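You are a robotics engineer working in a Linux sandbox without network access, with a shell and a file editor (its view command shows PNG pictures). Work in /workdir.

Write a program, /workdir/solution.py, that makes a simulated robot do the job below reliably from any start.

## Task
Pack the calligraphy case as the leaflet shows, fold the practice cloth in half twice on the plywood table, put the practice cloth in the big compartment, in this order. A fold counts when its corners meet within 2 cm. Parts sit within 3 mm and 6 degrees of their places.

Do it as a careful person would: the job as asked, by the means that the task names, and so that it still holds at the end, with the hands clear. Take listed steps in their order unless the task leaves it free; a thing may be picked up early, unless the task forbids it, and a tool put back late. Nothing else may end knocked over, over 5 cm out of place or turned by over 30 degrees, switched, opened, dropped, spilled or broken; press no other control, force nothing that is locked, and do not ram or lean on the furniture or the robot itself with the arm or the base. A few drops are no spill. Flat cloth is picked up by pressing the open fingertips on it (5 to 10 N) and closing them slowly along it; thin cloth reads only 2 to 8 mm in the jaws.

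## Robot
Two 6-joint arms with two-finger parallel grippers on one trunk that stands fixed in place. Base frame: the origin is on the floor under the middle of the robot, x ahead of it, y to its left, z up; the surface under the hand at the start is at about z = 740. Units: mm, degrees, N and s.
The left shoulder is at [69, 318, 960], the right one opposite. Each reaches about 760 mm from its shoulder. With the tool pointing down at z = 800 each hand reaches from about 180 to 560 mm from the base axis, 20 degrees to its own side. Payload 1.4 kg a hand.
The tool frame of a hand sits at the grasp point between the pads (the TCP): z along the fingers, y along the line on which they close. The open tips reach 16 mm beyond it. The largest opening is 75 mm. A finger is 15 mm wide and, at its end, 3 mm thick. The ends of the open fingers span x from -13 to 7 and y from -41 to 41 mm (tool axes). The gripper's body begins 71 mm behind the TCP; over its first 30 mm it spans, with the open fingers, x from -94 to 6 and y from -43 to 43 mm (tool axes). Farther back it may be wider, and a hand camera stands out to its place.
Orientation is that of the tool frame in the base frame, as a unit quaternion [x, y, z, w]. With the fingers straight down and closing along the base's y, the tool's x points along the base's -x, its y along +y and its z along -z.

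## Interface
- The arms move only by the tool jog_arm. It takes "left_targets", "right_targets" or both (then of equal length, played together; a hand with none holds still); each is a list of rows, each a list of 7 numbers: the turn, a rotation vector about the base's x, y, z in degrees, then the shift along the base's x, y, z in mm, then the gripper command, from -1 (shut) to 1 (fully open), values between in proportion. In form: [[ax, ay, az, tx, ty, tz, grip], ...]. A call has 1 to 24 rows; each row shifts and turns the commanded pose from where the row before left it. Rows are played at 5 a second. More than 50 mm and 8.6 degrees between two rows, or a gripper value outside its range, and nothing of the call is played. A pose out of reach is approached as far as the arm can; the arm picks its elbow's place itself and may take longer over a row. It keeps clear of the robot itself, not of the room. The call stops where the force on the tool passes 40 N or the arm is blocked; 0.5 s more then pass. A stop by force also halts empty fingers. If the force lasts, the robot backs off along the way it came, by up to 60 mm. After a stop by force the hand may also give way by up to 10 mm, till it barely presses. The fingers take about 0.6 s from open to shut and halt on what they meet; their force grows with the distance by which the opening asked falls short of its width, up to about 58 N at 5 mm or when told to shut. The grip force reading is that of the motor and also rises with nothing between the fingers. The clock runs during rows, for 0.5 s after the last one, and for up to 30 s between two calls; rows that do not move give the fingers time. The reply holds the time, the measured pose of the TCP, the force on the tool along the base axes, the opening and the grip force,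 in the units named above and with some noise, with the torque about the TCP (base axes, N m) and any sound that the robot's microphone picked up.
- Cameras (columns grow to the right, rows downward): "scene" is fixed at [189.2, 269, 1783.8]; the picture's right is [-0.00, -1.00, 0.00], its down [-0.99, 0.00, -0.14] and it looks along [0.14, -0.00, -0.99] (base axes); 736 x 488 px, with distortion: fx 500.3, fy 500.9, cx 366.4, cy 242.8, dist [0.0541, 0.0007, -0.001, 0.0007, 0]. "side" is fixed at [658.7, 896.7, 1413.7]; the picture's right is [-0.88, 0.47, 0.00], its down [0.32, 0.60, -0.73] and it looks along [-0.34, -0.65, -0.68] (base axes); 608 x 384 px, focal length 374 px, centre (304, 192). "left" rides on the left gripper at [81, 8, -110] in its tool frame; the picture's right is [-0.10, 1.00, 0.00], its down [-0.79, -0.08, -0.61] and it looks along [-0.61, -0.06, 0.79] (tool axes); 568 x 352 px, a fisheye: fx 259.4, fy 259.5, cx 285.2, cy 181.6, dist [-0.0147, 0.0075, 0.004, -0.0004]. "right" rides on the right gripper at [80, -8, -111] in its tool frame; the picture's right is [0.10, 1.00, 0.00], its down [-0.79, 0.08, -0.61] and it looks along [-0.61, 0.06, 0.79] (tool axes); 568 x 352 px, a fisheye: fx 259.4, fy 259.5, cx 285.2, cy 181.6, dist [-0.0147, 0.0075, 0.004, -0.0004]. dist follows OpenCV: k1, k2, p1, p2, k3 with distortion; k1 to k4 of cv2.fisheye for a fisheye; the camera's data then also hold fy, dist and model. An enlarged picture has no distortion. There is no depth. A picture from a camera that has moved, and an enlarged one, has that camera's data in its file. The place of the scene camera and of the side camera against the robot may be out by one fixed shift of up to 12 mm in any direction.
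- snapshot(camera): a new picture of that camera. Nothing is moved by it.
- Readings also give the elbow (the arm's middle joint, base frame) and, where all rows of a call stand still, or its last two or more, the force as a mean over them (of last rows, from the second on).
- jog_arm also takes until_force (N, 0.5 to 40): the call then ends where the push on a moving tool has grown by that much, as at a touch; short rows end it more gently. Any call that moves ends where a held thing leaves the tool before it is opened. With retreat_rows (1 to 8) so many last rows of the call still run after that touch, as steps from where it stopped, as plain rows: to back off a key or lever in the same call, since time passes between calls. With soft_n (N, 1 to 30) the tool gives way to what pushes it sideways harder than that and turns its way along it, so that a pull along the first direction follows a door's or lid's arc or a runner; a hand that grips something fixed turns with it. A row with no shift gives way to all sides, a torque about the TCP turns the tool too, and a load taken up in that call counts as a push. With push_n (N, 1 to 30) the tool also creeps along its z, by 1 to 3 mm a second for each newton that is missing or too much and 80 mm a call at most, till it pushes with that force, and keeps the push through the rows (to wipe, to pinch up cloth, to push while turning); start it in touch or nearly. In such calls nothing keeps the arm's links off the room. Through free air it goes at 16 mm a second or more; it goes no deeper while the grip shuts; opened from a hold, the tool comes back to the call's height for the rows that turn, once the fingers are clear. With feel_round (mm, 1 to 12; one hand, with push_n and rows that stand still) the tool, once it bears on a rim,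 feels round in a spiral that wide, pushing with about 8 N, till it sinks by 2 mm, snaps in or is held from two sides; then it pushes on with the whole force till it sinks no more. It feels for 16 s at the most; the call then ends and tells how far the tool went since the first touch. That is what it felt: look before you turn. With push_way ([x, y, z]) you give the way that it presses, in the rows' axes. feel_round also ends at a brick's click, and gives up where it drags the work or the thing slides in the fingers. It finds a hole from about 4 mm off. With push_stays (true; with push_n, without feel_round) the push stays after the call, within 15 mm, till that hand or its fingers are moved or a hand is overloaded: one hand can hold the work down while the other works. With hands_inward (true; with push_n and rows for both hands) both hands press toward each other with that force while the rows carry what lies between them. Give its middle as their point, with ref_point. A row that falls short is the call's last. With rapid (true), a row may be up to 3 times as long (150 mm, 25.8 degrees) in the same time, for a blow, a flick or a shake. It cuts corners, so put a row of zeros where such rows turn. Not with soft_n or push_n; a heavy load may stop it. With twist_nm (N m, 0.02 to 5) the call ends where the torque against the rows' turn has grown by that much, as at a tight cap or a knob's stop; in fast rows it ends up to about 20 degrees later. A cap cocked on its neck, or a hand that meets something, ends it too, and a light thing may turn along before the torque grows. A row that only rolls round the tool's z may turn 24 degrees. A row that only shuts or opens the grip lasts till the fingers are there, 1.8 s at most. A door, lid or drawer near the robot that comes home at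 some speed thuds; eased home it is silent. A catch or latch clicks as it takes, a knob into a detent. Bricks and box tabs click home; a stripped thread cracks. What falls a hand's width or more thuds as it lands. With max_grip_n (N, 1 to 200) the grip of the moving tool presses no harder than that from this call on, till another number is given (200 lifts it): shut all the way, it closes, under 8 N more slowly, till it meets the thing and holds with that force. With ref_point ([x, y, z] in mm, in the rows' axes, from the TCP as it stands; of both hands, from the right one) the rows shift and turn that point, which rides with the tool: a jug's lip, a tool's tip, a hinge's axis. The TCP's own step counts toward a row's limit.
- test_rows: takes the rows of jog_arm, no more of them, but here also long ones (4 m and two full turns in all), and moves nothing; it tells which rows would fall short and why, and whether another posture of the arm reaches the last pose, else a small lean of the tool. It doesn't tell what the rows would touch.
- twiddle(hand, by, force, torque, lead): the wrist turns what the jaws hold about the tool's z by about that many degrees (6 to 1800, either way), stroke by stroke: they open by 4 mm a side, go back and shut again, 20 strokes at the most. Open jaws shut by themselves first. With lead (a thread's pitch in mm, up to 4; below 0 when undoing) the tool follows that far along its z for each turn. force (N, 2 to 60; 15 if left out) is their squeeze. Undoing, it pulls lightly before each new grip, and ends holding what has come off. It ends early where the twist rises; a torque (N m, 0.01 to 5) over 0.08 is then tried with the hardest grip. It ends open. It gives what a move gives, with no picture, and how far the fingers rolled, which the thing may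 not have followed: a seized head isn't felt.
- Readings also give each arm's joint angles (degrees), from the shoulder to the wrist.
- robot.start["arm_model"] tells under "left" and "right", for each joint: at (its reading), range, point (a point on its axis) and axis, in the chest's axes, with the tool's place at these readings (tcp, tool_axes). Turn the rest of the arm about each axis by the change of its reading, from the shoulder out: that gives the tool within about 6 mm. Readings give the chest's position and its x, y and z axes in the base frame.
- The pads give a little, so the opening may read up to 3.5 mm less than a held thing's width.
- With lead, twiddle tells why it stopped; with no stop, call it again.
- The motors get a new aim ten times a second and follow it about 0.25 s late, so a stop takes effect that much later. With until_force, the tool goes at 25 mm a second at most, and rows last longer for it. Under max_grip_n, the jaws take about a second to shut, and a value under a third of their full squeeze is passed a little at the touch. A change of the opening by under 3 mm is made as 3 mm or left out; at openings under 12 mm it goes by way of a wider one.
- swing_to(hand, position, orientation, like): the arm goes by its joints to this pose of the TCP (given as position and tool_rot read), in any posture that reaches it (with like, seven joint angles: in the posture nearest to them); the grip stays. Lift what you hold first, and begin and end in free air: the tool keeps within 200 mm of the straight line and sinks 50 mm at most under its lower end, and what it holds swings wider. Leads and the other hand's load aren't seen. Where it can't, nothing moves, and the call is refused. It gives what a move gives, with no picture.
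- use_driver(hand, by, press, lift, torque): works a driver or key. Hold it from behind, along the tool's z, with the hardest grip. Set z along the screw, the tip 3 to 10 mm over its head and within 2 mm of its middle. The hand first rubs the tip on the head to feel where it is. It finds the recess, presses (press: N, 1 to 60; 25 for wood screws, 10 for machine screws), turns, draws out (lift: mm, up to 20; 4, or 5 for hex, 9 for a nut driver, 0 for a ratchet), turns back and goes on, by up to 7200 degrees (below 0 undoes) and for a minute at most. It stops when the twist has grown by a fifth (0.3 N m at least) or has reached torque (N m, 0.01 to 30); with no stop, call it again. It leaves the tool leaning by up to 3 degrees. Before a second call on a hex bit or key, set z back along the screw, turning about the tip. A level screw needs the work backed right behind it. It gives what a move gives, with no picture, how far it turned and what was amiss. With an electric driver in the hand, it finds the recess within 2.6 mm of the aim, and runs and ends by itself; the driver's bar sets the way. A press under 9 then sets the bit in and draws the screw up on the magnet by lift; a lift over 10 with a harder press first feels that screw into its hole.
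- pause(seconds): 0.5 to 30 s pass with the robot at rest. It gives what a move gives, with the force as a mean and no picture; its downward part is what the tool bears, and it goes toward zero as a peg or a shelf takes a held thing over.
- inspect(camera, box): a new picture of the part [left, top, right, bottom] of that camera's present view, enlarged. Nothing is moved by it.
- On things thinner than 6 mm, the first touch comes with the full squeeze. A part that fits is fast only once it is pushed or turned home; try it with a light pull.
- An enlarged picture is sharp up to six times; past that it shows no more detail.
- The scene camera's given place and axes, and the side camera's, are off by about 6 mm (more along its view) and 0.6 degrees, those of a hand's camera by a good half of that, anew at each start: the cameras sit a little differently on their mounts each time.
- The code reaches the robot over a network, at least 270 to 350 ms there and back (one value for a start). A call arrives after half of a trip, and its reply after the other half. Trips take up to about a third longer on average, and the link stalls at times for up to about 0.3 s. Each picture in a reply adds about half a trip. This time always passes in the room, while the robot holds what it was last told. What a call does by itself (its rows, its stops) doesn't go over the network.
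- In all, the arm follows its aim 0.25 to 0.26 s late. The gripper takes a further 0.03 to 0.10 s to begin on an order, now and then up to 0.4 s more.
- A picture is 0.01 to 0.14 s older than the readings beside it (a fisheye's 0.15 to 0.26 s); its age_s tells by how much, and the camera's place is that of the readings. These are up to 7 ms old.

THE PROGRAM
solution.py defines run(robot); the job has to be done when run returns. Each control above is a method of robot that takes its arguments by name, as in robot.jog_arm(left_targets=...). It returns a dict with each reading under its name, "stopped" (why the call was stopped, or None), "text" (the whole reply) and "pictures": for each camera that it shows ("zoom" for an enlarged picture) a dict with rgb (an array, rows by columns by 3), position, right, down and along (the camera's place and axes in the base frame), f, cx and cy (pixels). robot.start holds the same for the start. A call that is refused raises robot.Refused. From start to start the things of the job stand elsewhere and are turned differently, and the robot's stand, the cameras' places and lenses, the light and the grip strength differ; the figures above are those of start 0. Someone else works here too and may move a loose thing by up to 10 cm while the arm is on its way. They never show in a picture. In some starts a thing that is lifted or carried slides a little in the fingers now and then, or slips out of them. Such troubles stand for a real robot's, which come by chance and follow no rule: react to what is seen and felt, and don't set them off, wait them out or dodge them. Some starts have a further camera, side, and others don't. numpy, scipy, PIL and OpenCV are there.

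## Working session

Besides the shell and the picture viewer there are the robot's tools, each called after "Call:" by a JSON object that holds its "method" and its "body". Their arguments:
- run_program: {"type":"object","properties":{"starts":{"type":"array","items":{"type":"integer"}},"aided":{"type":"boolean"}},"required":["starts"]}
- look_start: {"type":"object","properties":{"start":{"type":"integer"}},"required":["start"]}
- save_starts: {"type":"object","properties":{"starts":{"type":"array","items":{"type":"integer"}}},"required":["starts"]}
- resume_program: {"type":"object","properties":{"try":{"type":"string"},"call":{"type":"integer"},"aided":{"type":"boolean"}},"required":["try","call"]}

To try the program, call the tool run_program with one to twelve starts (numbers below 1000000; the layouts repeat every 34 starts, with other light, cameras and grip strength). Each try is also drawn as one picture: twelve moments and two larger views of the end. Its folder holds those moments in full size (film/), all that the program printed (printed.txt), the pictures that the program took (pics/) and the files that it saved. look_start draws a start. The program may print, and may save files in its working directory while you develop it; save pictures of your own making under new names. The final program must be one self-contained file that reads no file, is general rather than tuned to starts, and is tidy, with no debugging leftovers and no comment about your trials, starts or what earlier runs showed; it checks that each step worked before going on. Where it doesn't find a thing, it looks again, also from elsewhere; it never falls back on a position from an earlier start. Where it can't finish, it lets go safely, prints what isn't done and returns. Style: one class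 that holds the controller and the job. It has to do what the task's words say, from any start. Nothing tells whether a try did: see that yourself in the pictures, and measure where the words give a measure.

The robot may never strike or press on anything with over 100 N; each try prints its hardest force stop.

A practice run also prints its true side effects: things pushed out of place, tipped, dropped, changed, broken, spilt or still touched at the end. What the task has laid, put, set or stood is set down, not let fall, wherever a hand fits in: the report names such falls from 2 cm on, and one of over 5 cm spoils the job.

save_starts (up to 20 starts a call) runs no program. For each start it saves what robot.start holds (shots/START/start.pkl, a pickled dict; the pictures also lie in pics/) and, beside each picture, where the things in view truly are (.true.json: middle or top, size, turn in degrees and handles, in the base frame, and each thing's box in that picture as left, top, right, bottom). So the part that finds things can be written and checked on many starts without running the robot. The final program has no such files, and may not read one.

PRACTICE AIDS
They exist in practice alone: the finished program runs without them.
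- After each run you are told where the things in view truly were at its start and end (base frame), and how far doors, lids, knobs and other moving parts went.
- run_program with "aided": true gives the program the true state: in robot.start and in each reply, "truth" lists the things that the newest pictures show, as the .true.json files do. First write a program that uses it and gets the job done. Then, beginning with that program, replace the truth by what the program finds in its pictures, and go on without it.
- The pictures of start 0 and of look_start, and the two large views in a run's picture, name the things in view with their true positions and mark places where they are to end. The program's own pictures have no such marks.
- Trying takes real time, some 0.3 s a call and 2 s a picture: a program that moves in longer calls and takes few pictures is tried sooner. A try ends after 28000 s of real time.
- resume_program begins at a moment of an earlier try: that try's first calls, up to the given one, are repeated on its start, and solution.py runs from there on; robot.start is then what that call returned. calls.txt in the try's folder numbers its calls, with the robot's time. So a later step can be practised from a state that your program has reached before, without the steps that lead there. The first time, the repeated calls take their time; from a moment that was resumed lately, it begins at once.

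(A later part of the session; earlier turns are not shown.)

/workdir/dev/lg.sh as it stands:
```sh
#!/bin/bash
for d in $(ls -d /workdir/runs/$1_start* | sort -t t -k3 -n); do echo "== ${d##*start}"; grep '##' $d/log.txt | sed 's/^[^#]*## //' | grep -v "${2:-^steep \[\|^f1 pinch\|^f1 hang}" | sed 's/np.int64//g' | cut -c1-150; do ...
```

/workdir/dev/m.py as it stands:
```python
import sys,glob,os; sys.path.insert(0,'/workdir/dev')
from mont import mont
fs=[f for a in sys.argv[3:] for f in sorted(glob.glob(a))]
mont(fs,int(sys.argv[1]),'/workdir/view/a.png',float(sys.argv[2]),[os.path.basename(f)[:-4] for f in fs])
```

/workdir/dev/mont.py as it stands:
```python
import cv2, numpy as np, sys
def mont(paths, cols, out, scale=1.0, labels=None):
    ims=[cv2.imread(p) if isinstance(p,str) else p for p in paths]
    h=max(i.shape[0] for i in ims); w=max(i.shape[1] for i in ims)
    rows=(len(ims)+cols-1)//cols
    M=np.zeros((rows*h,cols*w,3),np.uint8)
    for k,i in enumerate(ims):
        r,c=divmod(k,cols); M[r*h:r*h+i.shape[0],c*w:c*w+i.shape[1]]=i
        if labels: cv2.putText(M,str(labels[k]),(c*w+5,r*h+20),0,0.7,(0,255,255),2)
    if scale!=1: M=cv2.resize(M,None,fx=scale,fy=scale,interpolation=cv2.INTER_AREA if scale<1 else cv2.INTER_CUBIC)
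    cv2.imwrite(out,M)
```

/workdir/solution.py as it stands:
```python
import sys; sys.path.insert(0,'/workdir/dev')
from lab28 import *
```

Call:
{"method": "run_program", "body": {"starts": [17,51,31,43,77,105,41,42,85,81,130,266], "aided": true}}

```text
start 17: the program ran to its end; ended at 258 s after 122 calls; force stops 0; side effects: none; picture: runs/051_start17/film.png
truly, at the start (base frame, mm): beige writing brush middle [363.0, 478.0, 764.0], turned -90.0 degrees; brass paperweight middle [217.0, 557.0, 756.0], turned 1.0 degrees; brown writing brush middle [363.0, 438.0, 764.0], turned -90.0 degrees; brass paperweight middle [444.0, 543.0, 758.0], turned -52.0 degrees; ink stone middle [251.0, 355.0, 760.0], turned -90.0 degrees; black ink bottle middle [436.0, 393.0, 782.0], turned -90.0 degrees; stone seal middle [583.0, 363.0, 750.0], turned -168.0 degrees; seal paste pot middle [505.0, 297.0, 758.0], turned 97.0 degrees; ink stone cover middle [358.0, 355.0, 757.0], turned -90.0 degrees; paste pot cover middle [498.0, 417.0, 763.0], turned -90.0 degrees; practice cloth middle [364.0, 119.0, 741.0], its own corners [[190.0, 264.0, 741.0], [187.0, -10.0, 741.0], [530.0, -18.0, 741.0], [533.0, 255.0, 741.0]], 100% lying open; plywood table top [548.0, 105.0, 740.0], turned 90.0 degrees; big compartment top [348.0, -145.0, 744.0], turned -90.0 degrees; calligraphy parts board middle [363.0, 425.0, 750.0], turned -90.0 degrees; calligraphy case middle [348.0, -240.0, 753.0], turned -90.0 degrees; calligraphy leaflet middle [648.0, 43.0, 873.0], turned -94.0 degrees
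truly, at the end (base frame, mm): beige writing brush middle [363.0, 478.0, 764.0], turned -90.0 degrees; brass paperweight middle [217.0, 557.0, 756.0], turned 1.0 degrees; brown writing brush middle [363.0, 438.0, 764.0], turned -90.0 degrees; brass paperweight middle [444.0, 543.0, 758.0], turned -52.0 degrees; ink stone middle [251.0, 355.0, 760.0], turned -90.0 degrees; black ink bottle middle [436.0, 393.0, 782.0], turned -90.0 degrees; stone seal middle [583.0, 363.0, 750.0], turned -168.0 degrees; seal paste pot middle [505.0, 297.0, 758.0], turned 97.0 degrees; ink stone cover middle [358.0, 355.0, 757.0], turned -90.0 degrees; paste pot cover middle [498.0, 417.0, 763.0], turned -90.0 degrees; practice cloth middle [342.0, -144.0, 749.0], its own corners [[255.0, -79.0, 749.0], [258.0, -87.0, 745.0], [258.0, -86.0, 747.0], [270.0, -69.0, 746.0]], 26% lying open; plywood table top [548.0, 105.0, 740.0], turned 90.0 degrees; big compartment top [348.0, -145.0, 744.0], turned -90.0 degrees; blue letter tile middle [388.0, -589.0, 780.0], turned -90.0 degrees; letter rail middle [321.0, -652.0, 759.0], turned -90.0 degrees; orange letter tile middle [388.0, -631.0, 780.0], turned -90.0 degrees

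start 51: the program ran to its end; ended at 264 s after 128 calls; force stops 0; side effects: none; picture: runs/051_start51/film.png
truly, at the start (base frame, mm): beige writing brush middle [363.0, 478.0, 764.0], turned -90.0 degrees; brass paperweight middle [217.0, 557.0, 756.0], turned 1.0 degrees; brown writing brush middle [363.0, 438.0, 764.0], turned -90.0 degrees; brass paperweight middle [444.0, 543.0, 758.0], turned -52.0 degrees; ink stone middle [251.0, 355.0, 760.0], turned -90.0 degrees; black ink bottle middle [436.0, 393.0, 782.0], turned -90.0 degrees; stone seal middle [583.0, 363.0, 750.0], turned -168.0 degrees; seal paste pot middle [505.0, 297.0, 758.0], turned 97.0 degrees; ink stone cover middle [358.0, 355.0, 757.0], turned -90.0 degrees; paste pot cover middle [498.0, 417.0, 763.0], turned -90.0 degrees; practice cloth middle [364.0, 119.0, 741.0], its own corners [[190.0, 264.0, 741.0], [187.0, -10.0, 741.0], [530.0, -18.0, 741.0], [533.0, 255.0, 741.0]], 100% lying open; plywood table top [548.0, 105.0, 740.0], turned 90.0 degrees; big compartment top [348.0, -145.0, 744.0], turned -90.0 degrees; calligraphy parts board middle [363.0, 425.0, 750.0], turned -90.0 degrees; calligraphy case middle [348.0, -240.0, 753.0], turned -90.0 degrees; calligraphy leaflet middle [648.0, 43.0, 873.0], turned -94.0 degrees
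truly, at the end (base frame, mm): beige writing brush middle [363.0, 478.0, 764.0], turned -90.0 degrees; brass paperweight middle [217.0, 557.0, 756.0], turned 1.0 degrees; brown writing brush middle [363.0, 438.0, 764.0], turned -90.0 degrees; brass paperweight middle [444.0, 543.0, 758.0], turned -52.0 degrees; ink stone middle [251.0, 355.0, 760.0], turned -90.0 degrees; black ink bottle middle [436.0, 393.0, 782.0], turned -90.0 degrees; stone seal middle [583.0, 363.0, 750.0], turned -168.0 degrees; seal paste pot middle [505.0, 297.0, 758.0], turned 97.0 degrees; ink stone cover middle [358.0, 355.0, 757.0], turned -90.0 degrees; paste pot cover middle [498.0, 417.0, 763.0], turned -90.0 degrees; practice cloth middle [345.0, -146.0, 750.0], its own corners [[257.0, -68.0, 745.0], [258.0, -111.0, 745.0], [283.0, -74.0, 745.0], [270.0, -65.0, 745.0]], 27% lying open; plywood table top [548.0, 105.0, 740.0], turned 90.0 degrees; big compartment top [348.0, -145.0, 744.0], turned -90.0 degrees; blue letter tile middle [388.0, -589.0, 780.0], turned -90.0 degrees; letter rail middle [321.0, -652.0, 759.0], turned -90.0 degrees; orange letter tile middle [388.0, -631.0, 780.0], turned -90.0 degrees

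start 31: the program ran to its end; ended at 277 s after 139 calls; force stops 0; side effects: none; picture: runs/051_start31/film.png
truly, at the start (base frame, mm): beige writing brush middle [463.0, 578.0, 764.0], turned -90.0 degrees; brass paperweight middle [453.0, 642.0, 758.0], turned 39.0 degrees; brown writing brush middle [463.0, 538.0, 764.0], turned -90.0 degrees; brass paperweight middle [345.0, 668.0, 749.0], turned 84.0 degrees; ink stone middle [289.0, 487.0, 758.0], turned 0.0 degrees; black ink bottle middle [551.0, 694.0, 756.0], turned -2.0 degrees; stone seal middle [495.0, 407.0, 777.0], turned 136.0 degrees; seal paste pot middle [633.0, 602.0, 759.0], turned -9.0 degrees; ink stone cover middle [618.0, 428.0, 757.0], turned 1.0 degrees; paste pot cover middle [598.0, 517.0, 763.0], turned -90.0 degrees; practice cloth middle [464.0, 219.0, 741.0], its own corners [[290.0, 363.0, 741.0], [288.0, 91.0, 741.0], [630.0, 83.0, 741.0], [630.0, 354.0, 749.0]], 100% lying open; plywood table top [648.0, 205.0, 740.0], turned 90.0 degrees; big compartment top [448.0, -45.0, 744.0], turned -90.0 degrees; calligraphy case middle [448.0, -140.0, 753.0], turned -90.0 degrees; calligraphy parts board middle [463.0, 525.0, 750.0], turned -90.0 degrees
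truly, at the end (base frame, mm): beige writing brush middle [463.0, 578.0, 764.0], turned -90.0 degrees; brass paperweight middle [453.0, 642.0, 758.0], turned 39.0 degrees; brown writing brush middle [463.0, 538.0, 764.0], turned -90.0 degrees; brass paperweight middle [345.0, 668.0, 749.0], turned 84.0 degrees; ink stone middle [289.0, 487.0, 758.0], turned 0.0 degrees; black ink bottle middle [551.0, 694.0, 756.0], turned -2.0 degrees; stone seal middle [499.0, 412.0, 777.0], turned 143.0 degrees; seal paste pot middle [633.0, 602.0, 759.0], turned -9.0 degrees; ink stone cover middle [618.0, 429.0, 757.0], turned 1.0 degrees; paste pot cover middle [598.0, 517.0, 763.0], turned -90.0 degrees; practice cloth middle [442.0, -50.0, 751.0], its own corners [[359.0, 23.0, 745.0], [358.0, 4.0, 745.0], [377.0, 33.0, 745.0], [382.0, -70.0, 748.0]], 28% lying open; plywood table top [648.0, 205.0, 740.0], turned 90.0 degrees; big compartment top [448.0, -45.0, 744.0], turned -90.0 degrees; letter rail middle [421.0, -552.0, 759.0], turned -90.0 degrees; orange letter tile middle [488.0, -531.0, 780.0], turned -90.0 degrees; blue letter tile middle [488.0, -489.0, 780.0], turned -90.0 degrees

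start 43: the program ran to its end; ended at 402 s after 179 calls; force stops 0; side effects: none; picture: runs/051_start43/film.png
truly, at the start (base frame, mm): beige writing brush middle [363.0, 428.0, 764.0], turned -90.0 degrees; brass paperweight middle [225.0, 402.0, 758.0], turned -7.0 degrees; brown writing brush middle [363.0, 388.0, 764.0], turned -90.0 degrees; brass paperweight middle [457.0, 497.0, 758.0], turned -165.0 degrees; ink stone middle [220.0, 279.0, 760.0], turned 148.0 degrees; black ink bottle middle [436.0, 343.0, 782.0], turned -90.0 degrees; stone seal middle [519.0, 240.0, 768.0], turned -171.0 degrees; seal paste pot middle [539.0, 435.0, 757.0], turned -144.0 degrees; ink stone cover middle [358.0, 305.0, 757.0], turned -90.0 degrees; paste pot cover middle [339.0, 525.0, 754.0], turned 172.0 degrees; practice cloth middle [364.0, 70.0, 741.0], its own corners [[190.0, 214.0, 741.0], [187.0, -60.0, 741.0], [530.0, -68.0, 741.0], [533.0, 205.0, 741.0]], 100% lying open; plywood table top [548.0, 55.0, 740.0], turned 90.0 degrees; big compartment top [348.0, -195.0, 744.0], turned -90.0 degrees; calligraphy parts board middle [363.0, 375.0, 750.0], turned -90.0 degrees; calligraphy case middle [348.0, -290.0, 753.0], turned -90.0 degrees; calligraphy leaflet middle [658.0, 52.0, 873.0], turned -88.0 degrees
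truly, at the end (base frame, mm): beige writing brush middle [363.0, 428.0, 764.0], turned -90.0 degrees; brass paperweight middle [225.0, 402.0, 758.0], turned -7.0 degrees; brown writing brush middle [363.0, 388.0, 764.0], turned -90.0 degrees; brass paperweight middle [457.0, 497.0, 758.0], turned -165.0 degrees; ink stone middle [220.0, 279.0, 760.0], turned 148.0 degrees; black ink bottle middle [436.0, 343.0, 782.0], turned -90.0 degrees; stone seal middle [519.0, 240.0, 768.0], turned -171.0 degrees; seal paste pot middle [539.0, 435.0, 757.0], turned -144.0 degrees; ink stone cover middle [358.0, 305.0, 757.0], turned -90.0 degrees; paste pot cover middle [339.0, 525.0, 754.0], turned 172.0 degrees; practice cloth middle [361.0, 119.0, 747.0], its own corners [[270.0, 182.0, 741.0], [279.0, 182.0, 741.0], [299.0, 194.0, 742.0], [286.0, 182.0, 743.0]], 26% lying open; plywood table top [548.0, 55.0, 740.0], turned 90.0 degrees; big compartment top [348.0, -195.0, 744.0], turned -90.0 degrees; blue letter tile middle [388.0, -639.0, 780.0], turned -90.0 degrees; letter rail middle [321.0, -702.0, 759.0], turned -90.0 degrees; orange letter tile middle [388.0, -681.0, 780.0], turned -90.0 degrees

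start 77: the program ran to its end; ended at 283 s after 130 calls; force stops 0; side effects: none; picture: runs/051_start77/film.png
truly, at the start (base frame, mm): beige writing brush middle [363.0, 428.0, 764.0], turned -90.0 degrees; brass paperweight middle [225.0, 402.0, 758.0], turned -7.0 degrees; brown writing brush middle [363.0, 388.0, 764.0], turned -90.0 degrees; brass paperweight middle [457.0, 497.0, 758.0], turned -165.0 degrees; ink stone middle [220.0, 279.0, 760.0], turned 148.0 degrees; black ink bottle middle [436.0, 343.0, 782.0], turned -90.0 degrees; stone seal middle [519.0, 240.0, 768.0], turned -171.0 degrees; seal paste pot middle [539.0, 435.0, 757.0], turned -144.0 degrees; ink stone cover middle [358.0, 305.0, 757.0], turned -90.0 degrees; paste pot cover middle [339.0, 525.0, 754.0], turned 172.0 degrees; practice cloth middle [364.0, 69.0, 741.0], its own corners [[190.0, 214.0, 741.0], [187.0, -60.0, 741.0], [530.0, -68.0, 741.0], [533.0, 205.0, 741.0]], 100% lying open; plywood table top [548.0, 55.0, 740.0], turned 90.0 degrees; big compartment top [348.0, -195.0, 744.0], turned -90.0 degrees; calligraphy parts board middle [363.0, 375.0, 750.0], turned -90.0 degrees; calligraphy leaflet middle [658.0, 52.0, 873.0], turned -88.0 degrees; calligraphy case middle [348.0, -290.0, 753.0], turned -90.0 degrees
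truly, at the end (base frame, mm): beige writing brush middle [363.0, 428.0, 764.0], turned -90.0 degrees; brass paperweight middle [225.0, 402.0, 758.0], turned -7.0 degrees; brown writing brush middle [363.0, 388.0, 764.0], turned -90.0 degrees; brass paperweight middle [457.0, 497.0, 758.0], turned -165.0 degrees; ink stone middle [220.0, 279.0, 760.0], turned 148.0 degrees; black ink bottle middle [436.0, 343.0, 782.0], turned -90.0 degrees; stone seal middle [519.0, 240.0, 768.0], turned -171.0 degrees; seal paste pot middle [539.0, 435.0, 757.0], turned -144.0 degrees; ink stone cover middle [358.0, 305.0, 757.0], turned -90.0 degrees; paste pot cover middle [339.0, 525.0, 754.0], turned 172.0 degrees; practice cloth middle [344.0, -198.0, 750.0], its own corners [[255.0, -124.0, 745.0], [254.0, -163.0, 745.0], [275.0, -134.0, 745.0], [268.0, -122.0, 745.0]], 27% lying open; plywood table top [548.0, 55.0, 740.0], turned 90.0 degrees; big compartment top [348.0, -195.0, 744.0], turned -90.0 degrees; blue letter tile middle [388.0, -639.0, 780.0], turned -90.0 degrees; letter rail middle [321.0, -702.0, 759.0], turned -90.0 degrees; orange letter tile middle [388.0, -681.0, 780.0], turned -90.0 degrees

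start 105: the program ran to its end; ended at 250 s after 121 calls; force stops 0; side effects: none; picture: runs/051_start105/film.png
truly, at the start (base frame, mm): beige writing brush middle [413.0, 528.0, 764.0], turned -90.0 degrees; brass paperweight middle [498.0, 610.0, 749.0], turned -85.0 degrees; brown writing brush middle [413.0, 488.0, 764.0], turned -90.0 degrees; brass paperweight middle [529.0, 567.0, 758.0], turned -81.0 degrees; ink stone middle [238.0, 375.0, 758.0], turned -5.0 degrees; black ink bottle middle [486.0, 443.0, 782.0], turned -90.0 degrees; stone seal middle [558.0, 520.0, 777.0], turned 13.0 degrees; seal paste pot middle [512.0, 383.0, 760.0], turned 121.0 degrees; ink stone cover middle [408.0, 405.0, 757.0], turned -90.0 degrees; paste pot cover middle [548.0, 467.0, 763.0], turned -90.0 degrees; practice cloth middle [414.0, 169.0, 741.0], its own corners [[240.0, 314.0, 741.0], [237.0, 40.0, 741.0], [580.0, 32.0, 741.0], [583.0, 305.0, 741.0]], 100% lying open; plywood table top [598.0, 155.0, 740.0], turned 90.0 degrees; big compartment top [398.0, -95.0, 744.0], turned -90.0 degrees; calligraphy parts board middle [413.0, 475.0, 750.0], turned -90.0 degrees; calligraphy case middle [398.0, -190.0, 753.0], turned -90.0 degrees
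truly, at the end (base frame, mm): beige writing brush middle [413.0, 528.0, 764.0], turned -90.0 degrees; brass paperweight middle [498.0, 610.0, 749.0], turned -85.0 degrees; brown writing brush middle [413.0, 488.0, 764.0], turned -90.0 degrees; brass paperweight middle [529.0, 567.0, 758.0], turned -81.0 degrees; ink stone middle [238.0, 375.0, 758.0], turned -5.0 degrees; black ink bottle middle [486.0, 443.0, 782.0], turned -90.0 degrees; stone seal middle [558.0, 520.0, 777.0], turned 13.0 degrees; seal paste pot middle [512.0, 383.0, 760.0], turned 121.0 degrees; ink stone cover middle [408.0, 405.0, 757.0], turned -90.0 degrees; paste pot cover middle [548.0, 467.0, 763.0], turned -90.0 degrees; practice cloth middle [391.0, -93.0, 749.0], its own corners [[300.0, -24.0, 749.0], [306.0, -38.0, 745.0], [323.0, -25.0, 746.0], [314.0, -23.0, 748.0]], 27% lying open; plywood table top [598.0, 155.0, 740.0], turned 90.0 degrees; big compartment top [398.0, -95.0, 744.0], turned -90.0 degrees; letter rail middle [371.0, -602.0, 759.0], turned -90.0 degrees; blue letter tile middle [438.0, -539.0, 780.0], turned -90.0 degrees; orange letter tile middle [438.0, -581.0, 780.0], turned -90.0 degrees

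start 41: the program ran to its end; ended at 253 s after 123 calls; force stops 0; side effects: none; picture: runs/051_start41/film.png
truly, at the start (base frame, mm): beige writing brush middle [363.0, 628.0, 764.0], turned -90.0 degrees; brass paperweight middle [305.0, 709.0, 755.0], turned -52.0 degrees; brown writing brush middle [363.0, 588.0, 764.0], turned -90.0 degrees; brass paperweight middle [456.0, 691.0, 758.0], turned 75.0 degrees; ink stone middle [218.0, 499.0, 760.0], turned -15.0 degrees; black ink bottle middle [436.0, 543.0, 782.0], turned -90.0 degrees; stone seal middle [288.0, 439.0, 768.0], turned -169.0 degrees; seal paste pot middle [496.0, 491.0, 760.0], turned -90.0 degrees; ink stone cover middle [358.0, 505.0, 757.0], turned -90.0 degrees; paste pot cover middle [498.0, 567.0, 763.0], turned -90.0 degrees; practice cloth middle [365.0, 269.0, 741.0], its own corners [[190.0, 412.0, 741.0], [190.0, 139.0, 741.0], [531.0, 132.0, 744.0], [533.0, 405.0, 741.0]], 100% lying open; plywood table top [548.0, 255.0, 740.0], turned 90.0 degrees; big compartment top [348.0, 5.0, 744.0], turned -90.0 degrees; calligraphy case middle [348.0, -90.0, 753.0], turned -90.0 degrees; calligraphy parts board middle [363.0, 575.0, 750.0], turned -90.0 degrees; calligraphy leaflet middle [622.0, 135.0, 873.0], turned -100.0 degrees
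truly, at the end (base frame, mm): beige writing brush middle [363.0, 628.0, 764.0], turned -90.0 degrees; brass paperweight middle [305.0, 709.0, 755.0], turned -52.0 degrees; brown writing brush middle [363.0, 588.0, 764.0], turned -90.0 degrees; brass paperweight middle [456.0, 691.0, 758.0], turned 75.0 degrees; ink stone middle [218.0, 499.0, 760.0], turned -15.0 degrees; black ink bottle middle [436.0, 543.0, 782.0], turned -90.0 degrees; stone seal middle [288.0, 443.0, 768.0], turned -179.0 degrees; seal paste pot middle [496.0, 491.0, 760.0], turned -90.0 degrees; ink stone cover middle [358.0, 505.0, 757.0], turned -90.0 degrees; paste pot cover middle [498.0, 567.0, 763.0], turned -90.0 degrees; practice cloth middle [350.0, 8.0, 749.0], its own corners [[248.0, 66.0, 745.0], [271.0, 70.0, 745.0], [294.0, 79.0, 747.0], [264.0, 72.0, 746.0]], 28% lying open; plywood table top [548.0, 255.0, 740.0], turned 90.0 degrees; big compartment top [348.0, 5.0, 744.0], turned -90.0 degrees; letter rail middle [321.0, -502.0, 759.0], turned -90.0 degrees; red letter tile middle [388.0, -523.0, 780.0], turned -90.0 degrees; green letter tile middle [388.0, -565.0, 780.0], turned -90.0 degrees

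start 42: the program ran to its end; ended at 246 s after 114 calls; force stops 0; side effects: none; picture: runs/051_start42/film.png
truly, at the start (base frame, mm): beige writing brush middle [416.0, 511.0, 764.0], turned -91.0 degrees; brass paperweight middle [309.0, 628.0, 749.0], turned -150.0 degrees; brown writing brush middle [415.0, 471.0, 764.0], turned -91.0 degrees; brass paperweight middle [468.0, 607.0, 748.0], turned 84.0 degrees; ink stone middle [241.0, 368.0, 758.0], turned 178.0 degrees; black ink bottle middle [488.0, 426.0, 782.0], turned -90.0 degrees; stone seal middle [301.0, 382.0, 777.0], turned 105.0 degrees; seal paste pot middle [561.0, 360.0, 760.0], turned -113.0 degrees; ink stone cover middle [410.0, 388.0, 757.0], turned -90.0 degrees; paste pot cover middle [257.0, 462.0, 763.0], turned -46.0 degrees; practice cloth middle [414.0, 169.0, 741.0], its own corners [[240.0, 314.0, 741.0], [237.0, 40.0, 741.0], [580.0, 32.0, 741.0], [583.0, 305.0, 741.0]], 100% lying open; plywood table top [598.0, 155.0, 740.0], turned 90.0 degrees; big compartment top [398.0, -95.0, 744.0], turned -90.0 degrees; calligraphy parts board middle [415.0, 458.0, 750.0], turned -90.0 degrees; calligraphy case middle [398.0, -190.0, 753.0], turned -90.0 degrees
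truly, at the end (base frame, mm): beige writing brush middle [416.0, 511.0, 764.0], turned -91.0 degrees; brass paperweight middle [309.0, 628.0, 749.0], turned -150.0 degrees; brown writing brush middle [415.0, 471.0, 764.0], turned -91.0 degrees; brass paperweight middle [468.0, 607.0, 748.0], turned 84.0 degrees; ink stone middle [241.0, 368.0, 758.0], turned 178.0 degrees; black ink bottle middle [488.0, 426.0, 782.0], turned -91.0 degrees; stone seal middle [299.0, 385.0, 777.0], turned 101.0 degrees; seal paste pot middle [561.0, 360.0, 760.0], turned -114.0 degrees; ink stone cover middle [410.0, 389.0, 757.0], turned -91.0 degrees; paste pot cover middle [257.0, 462.0, 763.0], turned -46.0 degrees; practice cloth middle [393.0, -89.0, 750.0], its own corners [[300.0, -23.0, 745.0], [307.0, -31.0, 745.0], [327.0, -20.0, 746.0], [324.0, -11.0, 748.0]], 28% lying open; plywood table top [598.0, 155.0, 740.0], turned 90.0 degrees; big compartment top [398.0, -95.0, 744.0], turned -90.0 degrees; letter rail middle [371.0, -602.0, 759.0], turned -90.0 degrees; blue letter tile middle [438.0, -539.0, 780.0], turned -90.0 degrees; orange letter tile middle [438.0, -581.0, 780.0], turned -90.0 degrees

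start 85: the program ran to its end; ended at 252 s after 121 calls; force stops 0; side effects: none; picture: runs/051_start85/film.png
truly, at the start (base frame, mm): beige writing brush middle [363.0, 478.0, 764.0], turned -90.0 degrees; brass paperweight middle [217.0, 557.0, 756.0], turned 1.0 degrees; brown writing brush middle [363.0, 438.0, 764.0], turned -90.0 degrees; brass paperweight middle [444.0, 543.0, 758.0], turned -52.0 degrees; ink stone middle [251.0, 355.0, 760.0], turned -90.0 degrees; black ink bottle middle [436.0, 393.0, 782.0], turned -90.0 degrees; stone seal middle [583.0, 363.0, 750.0], turned -168.0 degrees; seal paste pot middle [505.0, 297.0, 758.0], turned 97.0 degrees; ink stone cover middle [358.0, 355.0, 757.0], turned -90.0 degrees; paste pot cover middle [498.0, 417.0, 763.0], turned -90.0 degrees; practice cloth middle [364.0, 119.0, 741.0], its own corners [[190.0, 264.0, 741.0], [187.0, -10.0, 741.0], [530.0, -18.0, 741.0], [533.0, 255.0, 741.0]], 100% lying open; plywood table top [548.0, 105.0, 740.0], turned 90.0 degrees; big compartment top [348.0, -145.0, 744.0], turned -90.0 degrees; calligraphy parts board middle [363.0, 425.0, 750.0], turned -90.0 degrees; calligraphy case middle [348.0, -240.0, 753.0], turned -90.0 degrees; calligraphy leaflet middle [648.0, 43.0, 873.0], turned -94.0 degrees
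truly, at the end (base frame, mm): beige writing brush middle [363.0, 478.0, 764.0], turned -90.0 degrees; brass paperweight middle [217.0, 557.0, 756.0], turned 1.0 degrees; brown writing brush middle [363.0, 438.0, 764.0], turned -90.0 degrees; brass paperweight middle [444.0, 543.0, 758.0], turned -52.0 degrees; ink stone middle [251.0, 355.0, 760.0], turned -90.0 degrees; black ink bottle middle [436.0, 393.0, 782.0], turned -90.0 degrees; stone seal middle [583.0, 363.0, 750.0], turned -168.0 degrees; seal paste pot middle [505.0, 297.0, 758.0], turned 97.0 degrees; ink stone cover middle [358.0, 355.0, 757.0], turned -90.0 degrees; paste pot cover middle [498.0, 417.0, 763.0], turned -90.0 degrees; practice cloth middle [344.0, -145.0, 751.0], its own corners [[251.0, -82.0, 748.0], [260.0, -85.0, 745.0], [261.0, -84.0, 746.0], [278.0, -113.0, 749.0]], 26% lying open; plywood table top [548.0, 105.0, 740.0], turned 90.0 degrees; big compartment top [348.0, -145.0, 744.0], turned -90.0 degrees; blue letter tile middle [388.0, -589.0, 780.0], turned -90.0 degrees; letter rail middle [321.0, -652.0, 759.0], turned -90.0 degrees; orange letter tile middle [388.0, -631.0, 780.0], turned -90.0 degrees

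start 81: the program ran to its end; ended at 260 s after 125 calls; force stops 0; side effects: none; picture: runs/051_start81/film.png
truly, at the start (base frame, mm): beige writing brush middle [411.0, 567.0, 764.0], turned -91.0 degrees; brass paperweight middle [252.0, 634.0, 758.0], turned -110.0 degrees; brown writing brush middle [411.0, 527.0, 764.0], turned -91.0 degrees; brass paperweight middle [453.0, 649.0, 756.0], turned -2.0 degrees; ink stone middle [297.0, 446.0, 760.0], turned -91.0 degrees; black ink bottle middle [522.0, 686.0, 756.0], turned 1.0 degrees; stone seal middle [288.0, 383.0, 768.0], turned 176.0 degrees; seal paste pot middle [564.0, 438.0, 760.0], turned -158.0 degrees; ink stone cover middle [404.0, 445.0, 757.0], turned -91.0 degrees; paste pot cover middle [545.0, 504.0, 763.0], turned -91.0 degrees; practice cloth middle [414.0, 219.0, 741.0], its own corners [[240.0, 364.0, 741.0], [237.0, 90.0, 741.0], [580.0, 82.0, 741.0], [583.0, 355.0, 741.0]], 100% lying open; plywood table top [598.0, 205.0, 740.0], turned 90.0 degrees; big compartment top [398.0, -45.0, 744.0], turned -90.0 degrees; calligraphy case middle [398.0, -140.0, 753.0], turned -90.0 degrees; calligraphy parts board middle [410.0, 515.0, 750.0], turned -91.0 degrees
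truly, at the end (base frame, mm): beige writing brush middle [411.0, 567.0, 764.0], turned -91.0 degrees; brass paperweight middle [252.0, 634.0, 758.0], turned -110.0 degrees; brown writing brush middle [411.0, 527.0, 764.0], turned -91.0 degrees; brass paperweight middle [453.0, 649.0, 756.0], turned -2.0 degrees; ink stone middle [297.0, 446.0, 760.0], turned -91.0 degrees; black ink bottle middle [522.0, 686.0, 756.0], turned 1.0 degrees; stone seal middle [288.0, 383.0, 768.0], turned 176.0 degrees; seal paste pot middle [564.0, 438.0, 760.0], turned -158.0 degrees; ink stone cover middle [404.0, 445.0, 757.0], turned -91.0 degrees; paste pot cover middle [545.0, 504.0, 763.0], turned -91.0 degrees; practice cloth middle [398.0, -37.0, 749.0], its own corners [[311.0, 29.0, 748.0], [317.0, 12.0, 745.0], [322.0, 29.0, 746.0], [318.0, 34.0, 748.0]], 28% lying open; plywood table top [598.0, 205.0, 740.0], turned 90.0 degrees; big compartment top [398.0, -45.0, 744.0], turned -90.0 degrees; letter rail middle [371.0, -552.0, 759.0], turned -90.0 degrees; orange letter tile middle [438.0, -531.0, 780.0], turned -90.0 degrees; blue letter tile middle [438.0, -489.0, 780.0], turned -90.0 degrees

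start 130: the program ran to its end; ended at 250 s after 127 calls; force stops 0; side effects: none; picture: runs/051_start130/film.png
truly, at the start (base frame, mm): beige writing brush middle [363.0, 478.0, 764.0], turned -90.0 degrees; brass paperweight middle [225.0, 569.0, 754.0], turned 58.0 degrees; brown writing brush middle [363.0, 438.0, 764.0], turned -90.0 degrees; brass paperweight middle [401.0, 564.0, 755.0], turned -30.0 degrees; ink stone middle [218.0, 324.0, 760.0], turned -111.0 degrees; black ink bottle middle [332.0, 604.0, 756.0], turned 176.0 degrees; stone seal middle [352.0, 288.0, 768.0], turned 156.0 degrees; seal paste pot middle [455.0, 315.0, 760.0], turned 109.0 degrees; ink stone cover middle [535.0, 493.0, 756.0], turned -102.0 degrees; paste pot cover middle [498.0, 417.0, 763.0], turned -90.0 degrees; practice cloth middle [364.0, 119.0, 741.0], its own corners [[190.0, 264.0, 741.0], [187.0, -10.0, 741.0], [530.0, -18.0, 741.0], [533.0, 255.0, 741.0]], 100% lying open; plywood table top [548.0, 105.0, 740.0], turned 90.0 degrees; big compartment top [348.0, -145.0, 744.0], turned -90.0 degrees; calligraphy parts board middle [363.0, 425.0, 750.0], turned -90.0 degrees; calligraphy case middle [348.0, -240.0, 753.0], turned -90.0 degrees; calligraphy leaflet middle [658.0, -14.0, 873.0], turned -86.0 degrees
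truly, at the end (base frame, mm): beige writing brush middle [363.0, 478.0, 764.0], turned -90.0 degrees; brass paperweight middle [225.0, 569.0, 754.0], turned 58.0 degrees; brown writing brush middle [363.0, 438.0, 764.0], turned -90.0 degrees; brass paperweight middle [401.0, 564.0, 755.0], turned -30.0 degrees; ink stone middle [218.0, 324.0, 760.0], turned -111.0 degrees; black ink bottle middle [332.0, 604.0, 756.0], turned 176.0 degrees; stone seal middle [352.0, 288.0, 768.0], turned 156.0 degrees; seal paste pot middle [455.0, 315.0, 760.0], turned 109.0 degrees; ink stone cover middle [535.0, 493.0, 756.0], turned -102.0 degrees; paste pot cover middle [498.0, 417.0, 763.0], turned -90.0 degrees; practice cloth middle [347.0, -142.0, 749.0], its own corners [[253.0, -100.0, 750.0], [272.0, -70.0, 745.0], [265.0, -66.0, 747.0], [265.0, -93.0, 751.0]], 30% lying open; plywood table top [548.0, 105.0, 740.0], turned 90.0 degrees; big compartment top [348.0, -145.0, 744.0], turned -90.0 degrees; blue letter tile middle [388.0, -589.0, 780.0], turned -90.0 degrees; letter rail middle [321.0, -652.0, 759.0], turned -90.0 degrees; orange letter tile middle [388.0, -631.0, 780.0], turned -90.0 degrees

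start 266: the program ran to its end; ended at 267 s after 126 calls; force stops 0; side effects: none; picture: runs/051_start266/film.png
truly, at the start (base frame, mm): beige writing brush middle [363.0, 478.0, 764.0], turned -90.0 degrees; brass paperweight middle [225.0, 569.0, 754.0], turned 58.0 degrees; brown writing brush middle [363.0, 438.0, 764.0], turned -90.0 degrees; brass paperweight middle [401.0, 564.0, 755.0], turned -30.0 degrees; ink stone middle [218.0, 324.0, 760.0], turned -111.0 degrees; black ink bottle middle [332.0, 604.0, 756.0], turned 176.0 degrees; stone seal middle [352.0, 288.0, 768.0], turned 156.0 degrees; seal paste pot middle [455.0, 315.0, 760.0], turned 109.0 degrees; ink stone cover middle [535.0, 493.0, 756.0], turned -102.0 degrees; paste pot cover middle [498.0, 417.0, 763.0], turned -90.0 degrees; practice cloth middle [364.0, 119.0, 741.0], its own corners [[190.0, 264.0, 741.0], [187.0, -10.0, 741.0], [530.0, -18.0, 741.0], [533.0, 255.0, 741.0]], 100% lying open; plywood table top [548.0, 105.0, 740.0], turned 90.0 degrees; big compartment top [348.0, -145.0, 744.0], turned -90.0 degrees; calligraphy parts board middle [363.0, 425.0, 750.0], turned -90.0 degrees; calligraphy case middle [348.0, -240.0, 753.0], turned -90.0 degrees; calligraphy leaflet middle [658.0, -14.0, 873.0], turned -86.0 degrees
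truly, at the end (base frame, mm): beige writing brush middle [363.0, 478.0, 764.0], turned -90.0 degrees; brass paperweight middle [225.0, 569.0, 754.0], turned 58.0 degrees; brown writing brush middle [363.0, 438.0, 764.0], turned -90.0 degrees; brass paperweight middle [401.0, 564.0, 755.0], turned -30.0 degrees; ink stone middle [218.0, 324.0, 760.0], turned -111.0 degrees; black ink bottle middle [332.0, 604.0, 756.0], turned 176.0 degrees; stone seal middle [352.0, 288.0, 768.0], turned 156.0 degrees; seal paste pot middle [455.0, 315.0, 760.0], turned 109.0 degrees; ink stone cover middle [535.0, 493.0, 756.0], turned -102.0 degrees; paste pot cover middle [498.0, 417.0, 763.0], turned -90.0 degrees; practice cloth middle [345.0, -146.0, 750.0], its own corners [[247.0, -87.0, 746.0], [253.0, -97.0, 745.0], [279.0, -77.0, 745.0], [258.0, -93.0, 746.0]], 27% lying open; plywood table top [548.0, 105.0, 740.0], turned 90.0 degrees; big compartment top [348.0, -145.0, 744.0], turned -90.0 degrees; blue letter tile middle [388.0, -589.0, 780.0], turned -90.0 degrees; letter rail middle [321.0, -652.0, 759.0], turned -90.0 degrees; orange letter tile middle [388.0, -631.0, 780.0], turned -90.0 degrees
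```

```bash
cd /workdir; dev/lg.sh 051 '^cloth' | cut -c1-130 | paste -sd' ' | sed 's/== /\n/g'
```

```text
17 P x0.5g0 x-1.0g0 x-2.5g22 x3.0g25 [2.5, 1.8] f1 [4,1] [-1,3] R [8,15,1]@[178,-108] [10,15,-6]@[178,-107] [13,9,3]@[161,-147] f2 [[9,2],[19,33],[18,35]] spread 39 scoop 3.5 in [[-15,-10],[-12,-17],[-12,-18]] spread 22 [175,144] 
31 P x-8.0g0 x0.0g0 x1.5g28 x-2.5g28 [2.0, 2.2] f1 [-17,30] [14,31] R [24,-80,-3]@[171,-97] [21,-58,-3]@[167,-74] [22,-103,-2]@[151,-147] f2 [[17,-110],[9,-105],[27,-73]] spread 111 scoop 3.5 in [[-23,93],[-5,103],[-24,74]] spread 103 [174,150] 
41 P x-0.5g0 x0.0g0 x-2.0g23 x2.5g25 [1.9, 1.9] f1 [2,14] [23,10] R [10,3,1]@[180,-105] [13,2,-2]@[180,-104] [12,-3,0]@[161,-146] f2 [[12,-2],[-30,-2],[-8,6]] spread 42 scoop 3.4 in [[-16,-6],[30,7],[7,-2]] spread 48 [190,146] 
42 P x-1.5g0 x1.5g0 x-2.0g21 x1.0g23 [2.7, 2.0] f1 [2,13] [21,10] R [23,12,-1]@[181,-114] [27,17,-3]@[181,-110] [26,12,0]@[161,-151] f2 [[20,5],[2,20],[23,30]] spread 38 scoop 2.7 in [[-24,-12],[3,-9],[-17,-20]] spread 27 [178,160] 
43 P x0.5g0 x0.0g0 x-2.0g22 x2.0g24 [2.9, 2.1] f1 [3,14] [20,13] R [15,8,-1]@[173,-102] [15,10,2]@[168,-98] [19,2,-3]@[159,-133] f2 [[11,-6],[-12,-12],[8,1]] spread 24 scoop 9.0 scoop 9.7 scoop 9.5 scoop 9.4 scoop 9.2 scoop 9.4 in [[-16,0],[13,12],[-7,0]] spread 31 [178,126] 
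51 P x0.5g0 x-1.0g0 x-2.5g21 x3.0g23 [2.0, 2.0] f1 [-2,15] [18,14] R [12,4,0]@[177,-116] [13,5,-2]@[174,-115] [11,-2,0]@[157,-153] f2 [[10,-4],[-9,16],[10,31]] spread 35 scoop 3.4 in [[-13,-3],[13,-9],[-12,-46]] spread 48 [173,157] 
77 P x-1.0g0 x0.5g0 x-1.5g22 x2.0g24 [2.2, 2.2] f1 [4,14] [21,12] R [9,2,0]@[169,-111] [9,3,1]@[165,-108] [11,-1,0]@[150,-153] f2 [[11,-7],[-7,16],[15,28]] spread 35 scoop 5.8 scoop 4.0 in [[-13,-2],[7,-12],[-14,-41]] spread 43 [174,151] 
81 P x-0.5g0 x1.5g0 x-1.5g21 x1.5g22 [2.0, 2.1] f1 [-9,17] [3,16] R [5,2,0]@[174,-112] [5,2,0]@[174,-111] [4,-3,1]@[156,-152] f2 [[3,0],[-3,11],[2,28]] spread 28 scoop 2.8 in [[-7,-5],[4,-5],[-1,-22]] spread 22 [173,144] 
85 P x-1.5g0 x-1.0g0 x-2.5g23 x-5.0g35 [2.2, 3.8] f1 [4,5] [2,4] R [12,-19,-2]@[165,-100] [8,-4,1]@[161,-85] [17,-39,0]@[152,-137] f2 [[13,-47],[21,-27],[22,-23]] spread 49 scoop 2.9 in [[-27,31],[-17,29],[-18,28]] spread 41 [177,138] 
105 P x0.0g0 x1.5g0 x-1.5g23 x3.0g25 [2.4, 2.1] f1 [0,15] [17,14] R [15,13,0]@[175,-102] [17,13,-2]@[174,-103] [19,7,-1]@[159,-146] f2 [[9,-6],[-4,13],[13,28]] spread 34 scoop 3.5 in [[-14,-1],[9,-2],[-8,-15]] spread 23 [179,144] 
130 P x0.0g0 x0.5g0 x-1.5g22 x4.0g22 [2.2, 1.8] f1 [0,9] [-5,8] R [10,-1,0]@[179,-97] [7,3,0]@[169,-86] [12,0,1]@[163,-137] f2 [[10,-2],[4,-10],[-2,-5]] spread 13 scoop 3.0 in [[-12,-7],[0,27],[7,23]] spread 36 [221,170] 
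266 P x0.5g0 x1.0g0 x-1.0g22 x4.5g25 [2.3, 1.8] f1 [4,18] [27,15] R [4,-15,0]@[180,-109] [4,-12,1]@[175,-104] [6,-16,-1]@[163,-152] f2 [[10,-7],[-24,-7],[4,7]] spread 34 scoop 2.8 in [[-11,6],[21,16],[-5,-4]] spread 34 [182,145]
```

```bash
cd /workdir; ls -t dev/lab*.py | tr '\n' ' '; for r in $(ls runs | cut -d_ -f1 | sort -u | awk '$1>=17 && $1<=44'); do d=$(ls -d runs/${r}_* | head -1); echo "$r n=$(ls -d runs/${r}_* | wc -l) $(grep -o 'lab[0-9a-z]*' $d/solution.py | head -1) :: $(grep '##' $d/log.txt 2>/dev/null | sed 's/^[^#]*## //' | tail -4 | cut -c1-70 | paste -sd'|')"; done
```

```text
dev/lab28.py dev/lab27.py dev/lab26.py dev/lab25.py dev/lab24.py dev/lab23.py dev/lab22.py dev/lab21.py dev/lab20.py dev/lab19.py dev/lab18.py dev/lab17.py dev/lab16.py dev/lab15.py dev/lab14.py dev/lab13.py dev/lab12.py dev/lab10.py dev/lab11.py dev/lab9.py dev/lab8.py dev/lab7.py dev/lab6.py dev/lab5.py dev/lab4.py dev/lab3.py dev/lab.py 017 n=1  :: 
018 n=6  :: 
019 n=4 lab :: 
020 n=6 lab :: 
021 n=1 lab :: 
022 n=6 lab3 :: 
023 n=4 lab3 :: 
024 n=4 lab5 :: 
025 n=4 lab5 :: 
026 n=4 lab5 :: 
027 n=4 lab5 :: 
028 n=4 lab6 :: 
029 n=4 lab7 :: 
030 n=4 lab8 :: 
031 n=4 lab9 :: even D12 E60 {'wide': 6} hang [[2,31],[-13,5],[-42,-4]] early [[-8,28]|even D12 E20 {} hang [[1,29],[-14,0],[-37,-2]] early [[-7,29],[-16,-1]|even D12 E60 {} hang [[-1,32],[-13,2],[-40,4]] early [[-8,27],[-10,-7]|f2 free [[-13,28],[-9,-8],[-68,0]]
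032 n=8 lab10 :: steep [78,78] y0 [[-111,199],[-44,-42],[-82,193]] edge [108,79,41,-3]|f2 free [[-112,198],[-46,-44],[-84,191]]|c1 no plan|c2 no plan
033 n=6 lab11 :: c2 gaps [0.0, 3.1] size [152. 187.] a 134|c2 hang [156,156,156,153] [[-7,11],[-15,9],[-24,7]] lean {'l': '[26,26|even D6 E30 {} [[-9,13],[-8,14],[-19,19]] edge [-1,9,-2,-10]|c2 free [[-10,13],[-8,14],[-20,19]]
034 n=8 lab12 :: f1 hang [137,130,173,167] [[9,0],[18,1]] lean {'l': '[29,0,20]', 'r': |steep [-15,-29] y0 [[5,6],[1,5]] edge [-5,-20,-19,0]|steep [-12,-27] y0 [[0,5],[-7,4]] edge [-2,-14,-21,-2]|f1 free [[0,5],[-7,4]]
035 n=8 lab13 :: c gaps [2.4, 2.4] size [145. 171.] hang [126,124,139,137] [[-1,7],[-27|even [[-8,7],[0,11],[-50,22]] roll [40,35] z [25,28]|low [[-9,9],[-1,14],[-21,19]] roll [24,19] z [20,16]|c FREE [[-11,9],[-1,14],[-21,18]] spread 28
036 n=8 lab14 :: f1 seen [0,0] gaps [2.1, 2.4] x R,L [0,-1] hang [154,147,159,152] [[4,|low [[16,2],[3,0]] roll [40,10] z [13,5]|f1 loose [[18,2],[3,0]]
037 n=8 lab15 :: long    [5,45] [-5,25] 9,-3|13,-3     17,-2|21,-2    18,-3|22,-3    19|std     [10,50] [-5,25] 12,-4|11,-5    12,-3|13,-4    11,-4|14,-5    1|shallow [5,45] [-5,25] 15,-4|10,-4    20,-2|19,-3    19,-3|19,-4    19|sweep   [10,50] [-5,25] 8,-2|21,-2     3,-5|7,-5      3,-5|6,-5      3
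038 n=8 lab16 ::   row x0.0g17(0.28) x0.0g16(0.28) [3.4, 2.0]|  hang [112,119,123,120] [20.4, 20.1] laid [[-3,-1],[-33,-1],[-34,-4]]|  free [[-4,3],[-34,-1],[-36,-3]] spread 36 size [145,176]|stow [2.0, 1.7] [[-37,97],[-49,15],[-43,77]] spread 104 size [228,207]
039 n=6 lab17 ::   free [[11,-6],[-45,33],[7,96]] spread 102 size [199,167]|s c158 end[329,-90]/1 sp[-1,1] [25,32,45,32][30,41,40,46][40,21,30,26]|  [0.0, 1.8] hang [154,198,198,152] [[3,-10],[13,251],[41,219]] spread|  free [[-6,-19],[101,234],[97,191]] spread 276 size [180,277]
040 n=8 lab18 ::   free [[23,-32],[-14,-16],[-6,15]] spread 55 size [157,151]|s edge 66 c135 end[349,-90]/1 sp[-1,1] [35,8,35,8][35,40,35,40][40,20,|  [2.8, 7.0] hang [103,142,131,129] [[17,-50],[-11,11],[-2,73]] spread|  free [[-31,-40],[-4,9],[4,74]] spread 119 size [173,179]
041 n=8 lab19 ::   size [155,149] [-73,-69]|s left hang c3 sp90 [0,0] [0,15]|  hang [111,122,121,123] [[15,-15],[-13,9],[-38,25]] spread 67|  gap 3.1 free [[15,7],[-5,10],[-21,14]] spread 37
042 n=8 lab20 ::   flip 30 28 [[8,-30],[-30,-31],[13,-5]] spread 50|  flip 43 31 [[15,-31],[-19,-31],[24,-7]] spread 49|  flipped [[14,-31],[-19,-31],[24,-7]] spread 49|  size [170,141] spine [-83,-84] roll 69 side -63
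043 n=8 lab21 ::   spine [-86,-88] ends [-141,131]|  angles [30,0] [-5,-20]|  gap 0.0 flipped [[6,2],[11,-273],[8,-272]] spread 275|roll tow',H,side,'size',c_(c.size),p.spin,c_(p.angles[0]),c_(p.angles[
044 n=8 lab22 ::   tip z 3.9|scoop right c0 gap 3.4|in [[2,17],[-31,4],[8,-22]] spread 47 size [184,164] at [387,-80] 0|in case [[85,82,5],[84,43,8],[50,75,8],[80,66,7]]
```

```bash
cd /workdir; for s in 85 31 17 266; do ls runs/051_start$s | grep ck_; ls runs/051_start$s/pics | grep -c side; done; python dev/m.py 4 0.6 'runs/051_start17/x*half*' 'runs/051_start41/x*half*'  'runs/051_start85/x*half*' 'runs/051_start51/x*half*'; cat dev/lab27.py
```

```text
ck_78_flip.pkl
2
ck_95_flip.pkl
2
ck_78_flip.pkl
2
ck_81_flip.pkl
2
from lab26 import *
class Stop(BaseException): pass
class L27(L26):
    def rub(s,gap):
        for g in (44,38,32,27,22):
            Job.rub(s,g); s.shot('g%d'%g,cam='right'); s.shot('s%d'%g,origin(s.tool('right')),260)
        s.rise(1.5,4); s.shot('risen',cam='right')
        for g in (12,0): s.set_gaps(g,1); s.shot('g%d'%g,cam='right')
        log('##',[ (p.offset,p.gather) for p in [s.print_under(h,s.crease,(79,158),np.arange(10,50)) for h in SIDE]]); raise Stop
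    def straddle(s,crease,poses): s.crease=crease; return Job.straddle(s,crease,poses)
def run(robot):
    j=STATE.job=L27(Hybrid(robot,'/workdir/runs/049_start51',57)); j.setup(); j.force=10
    try: j.pinch(j.plan_folds(j.find_cloth()))
    except Stop: pass
```

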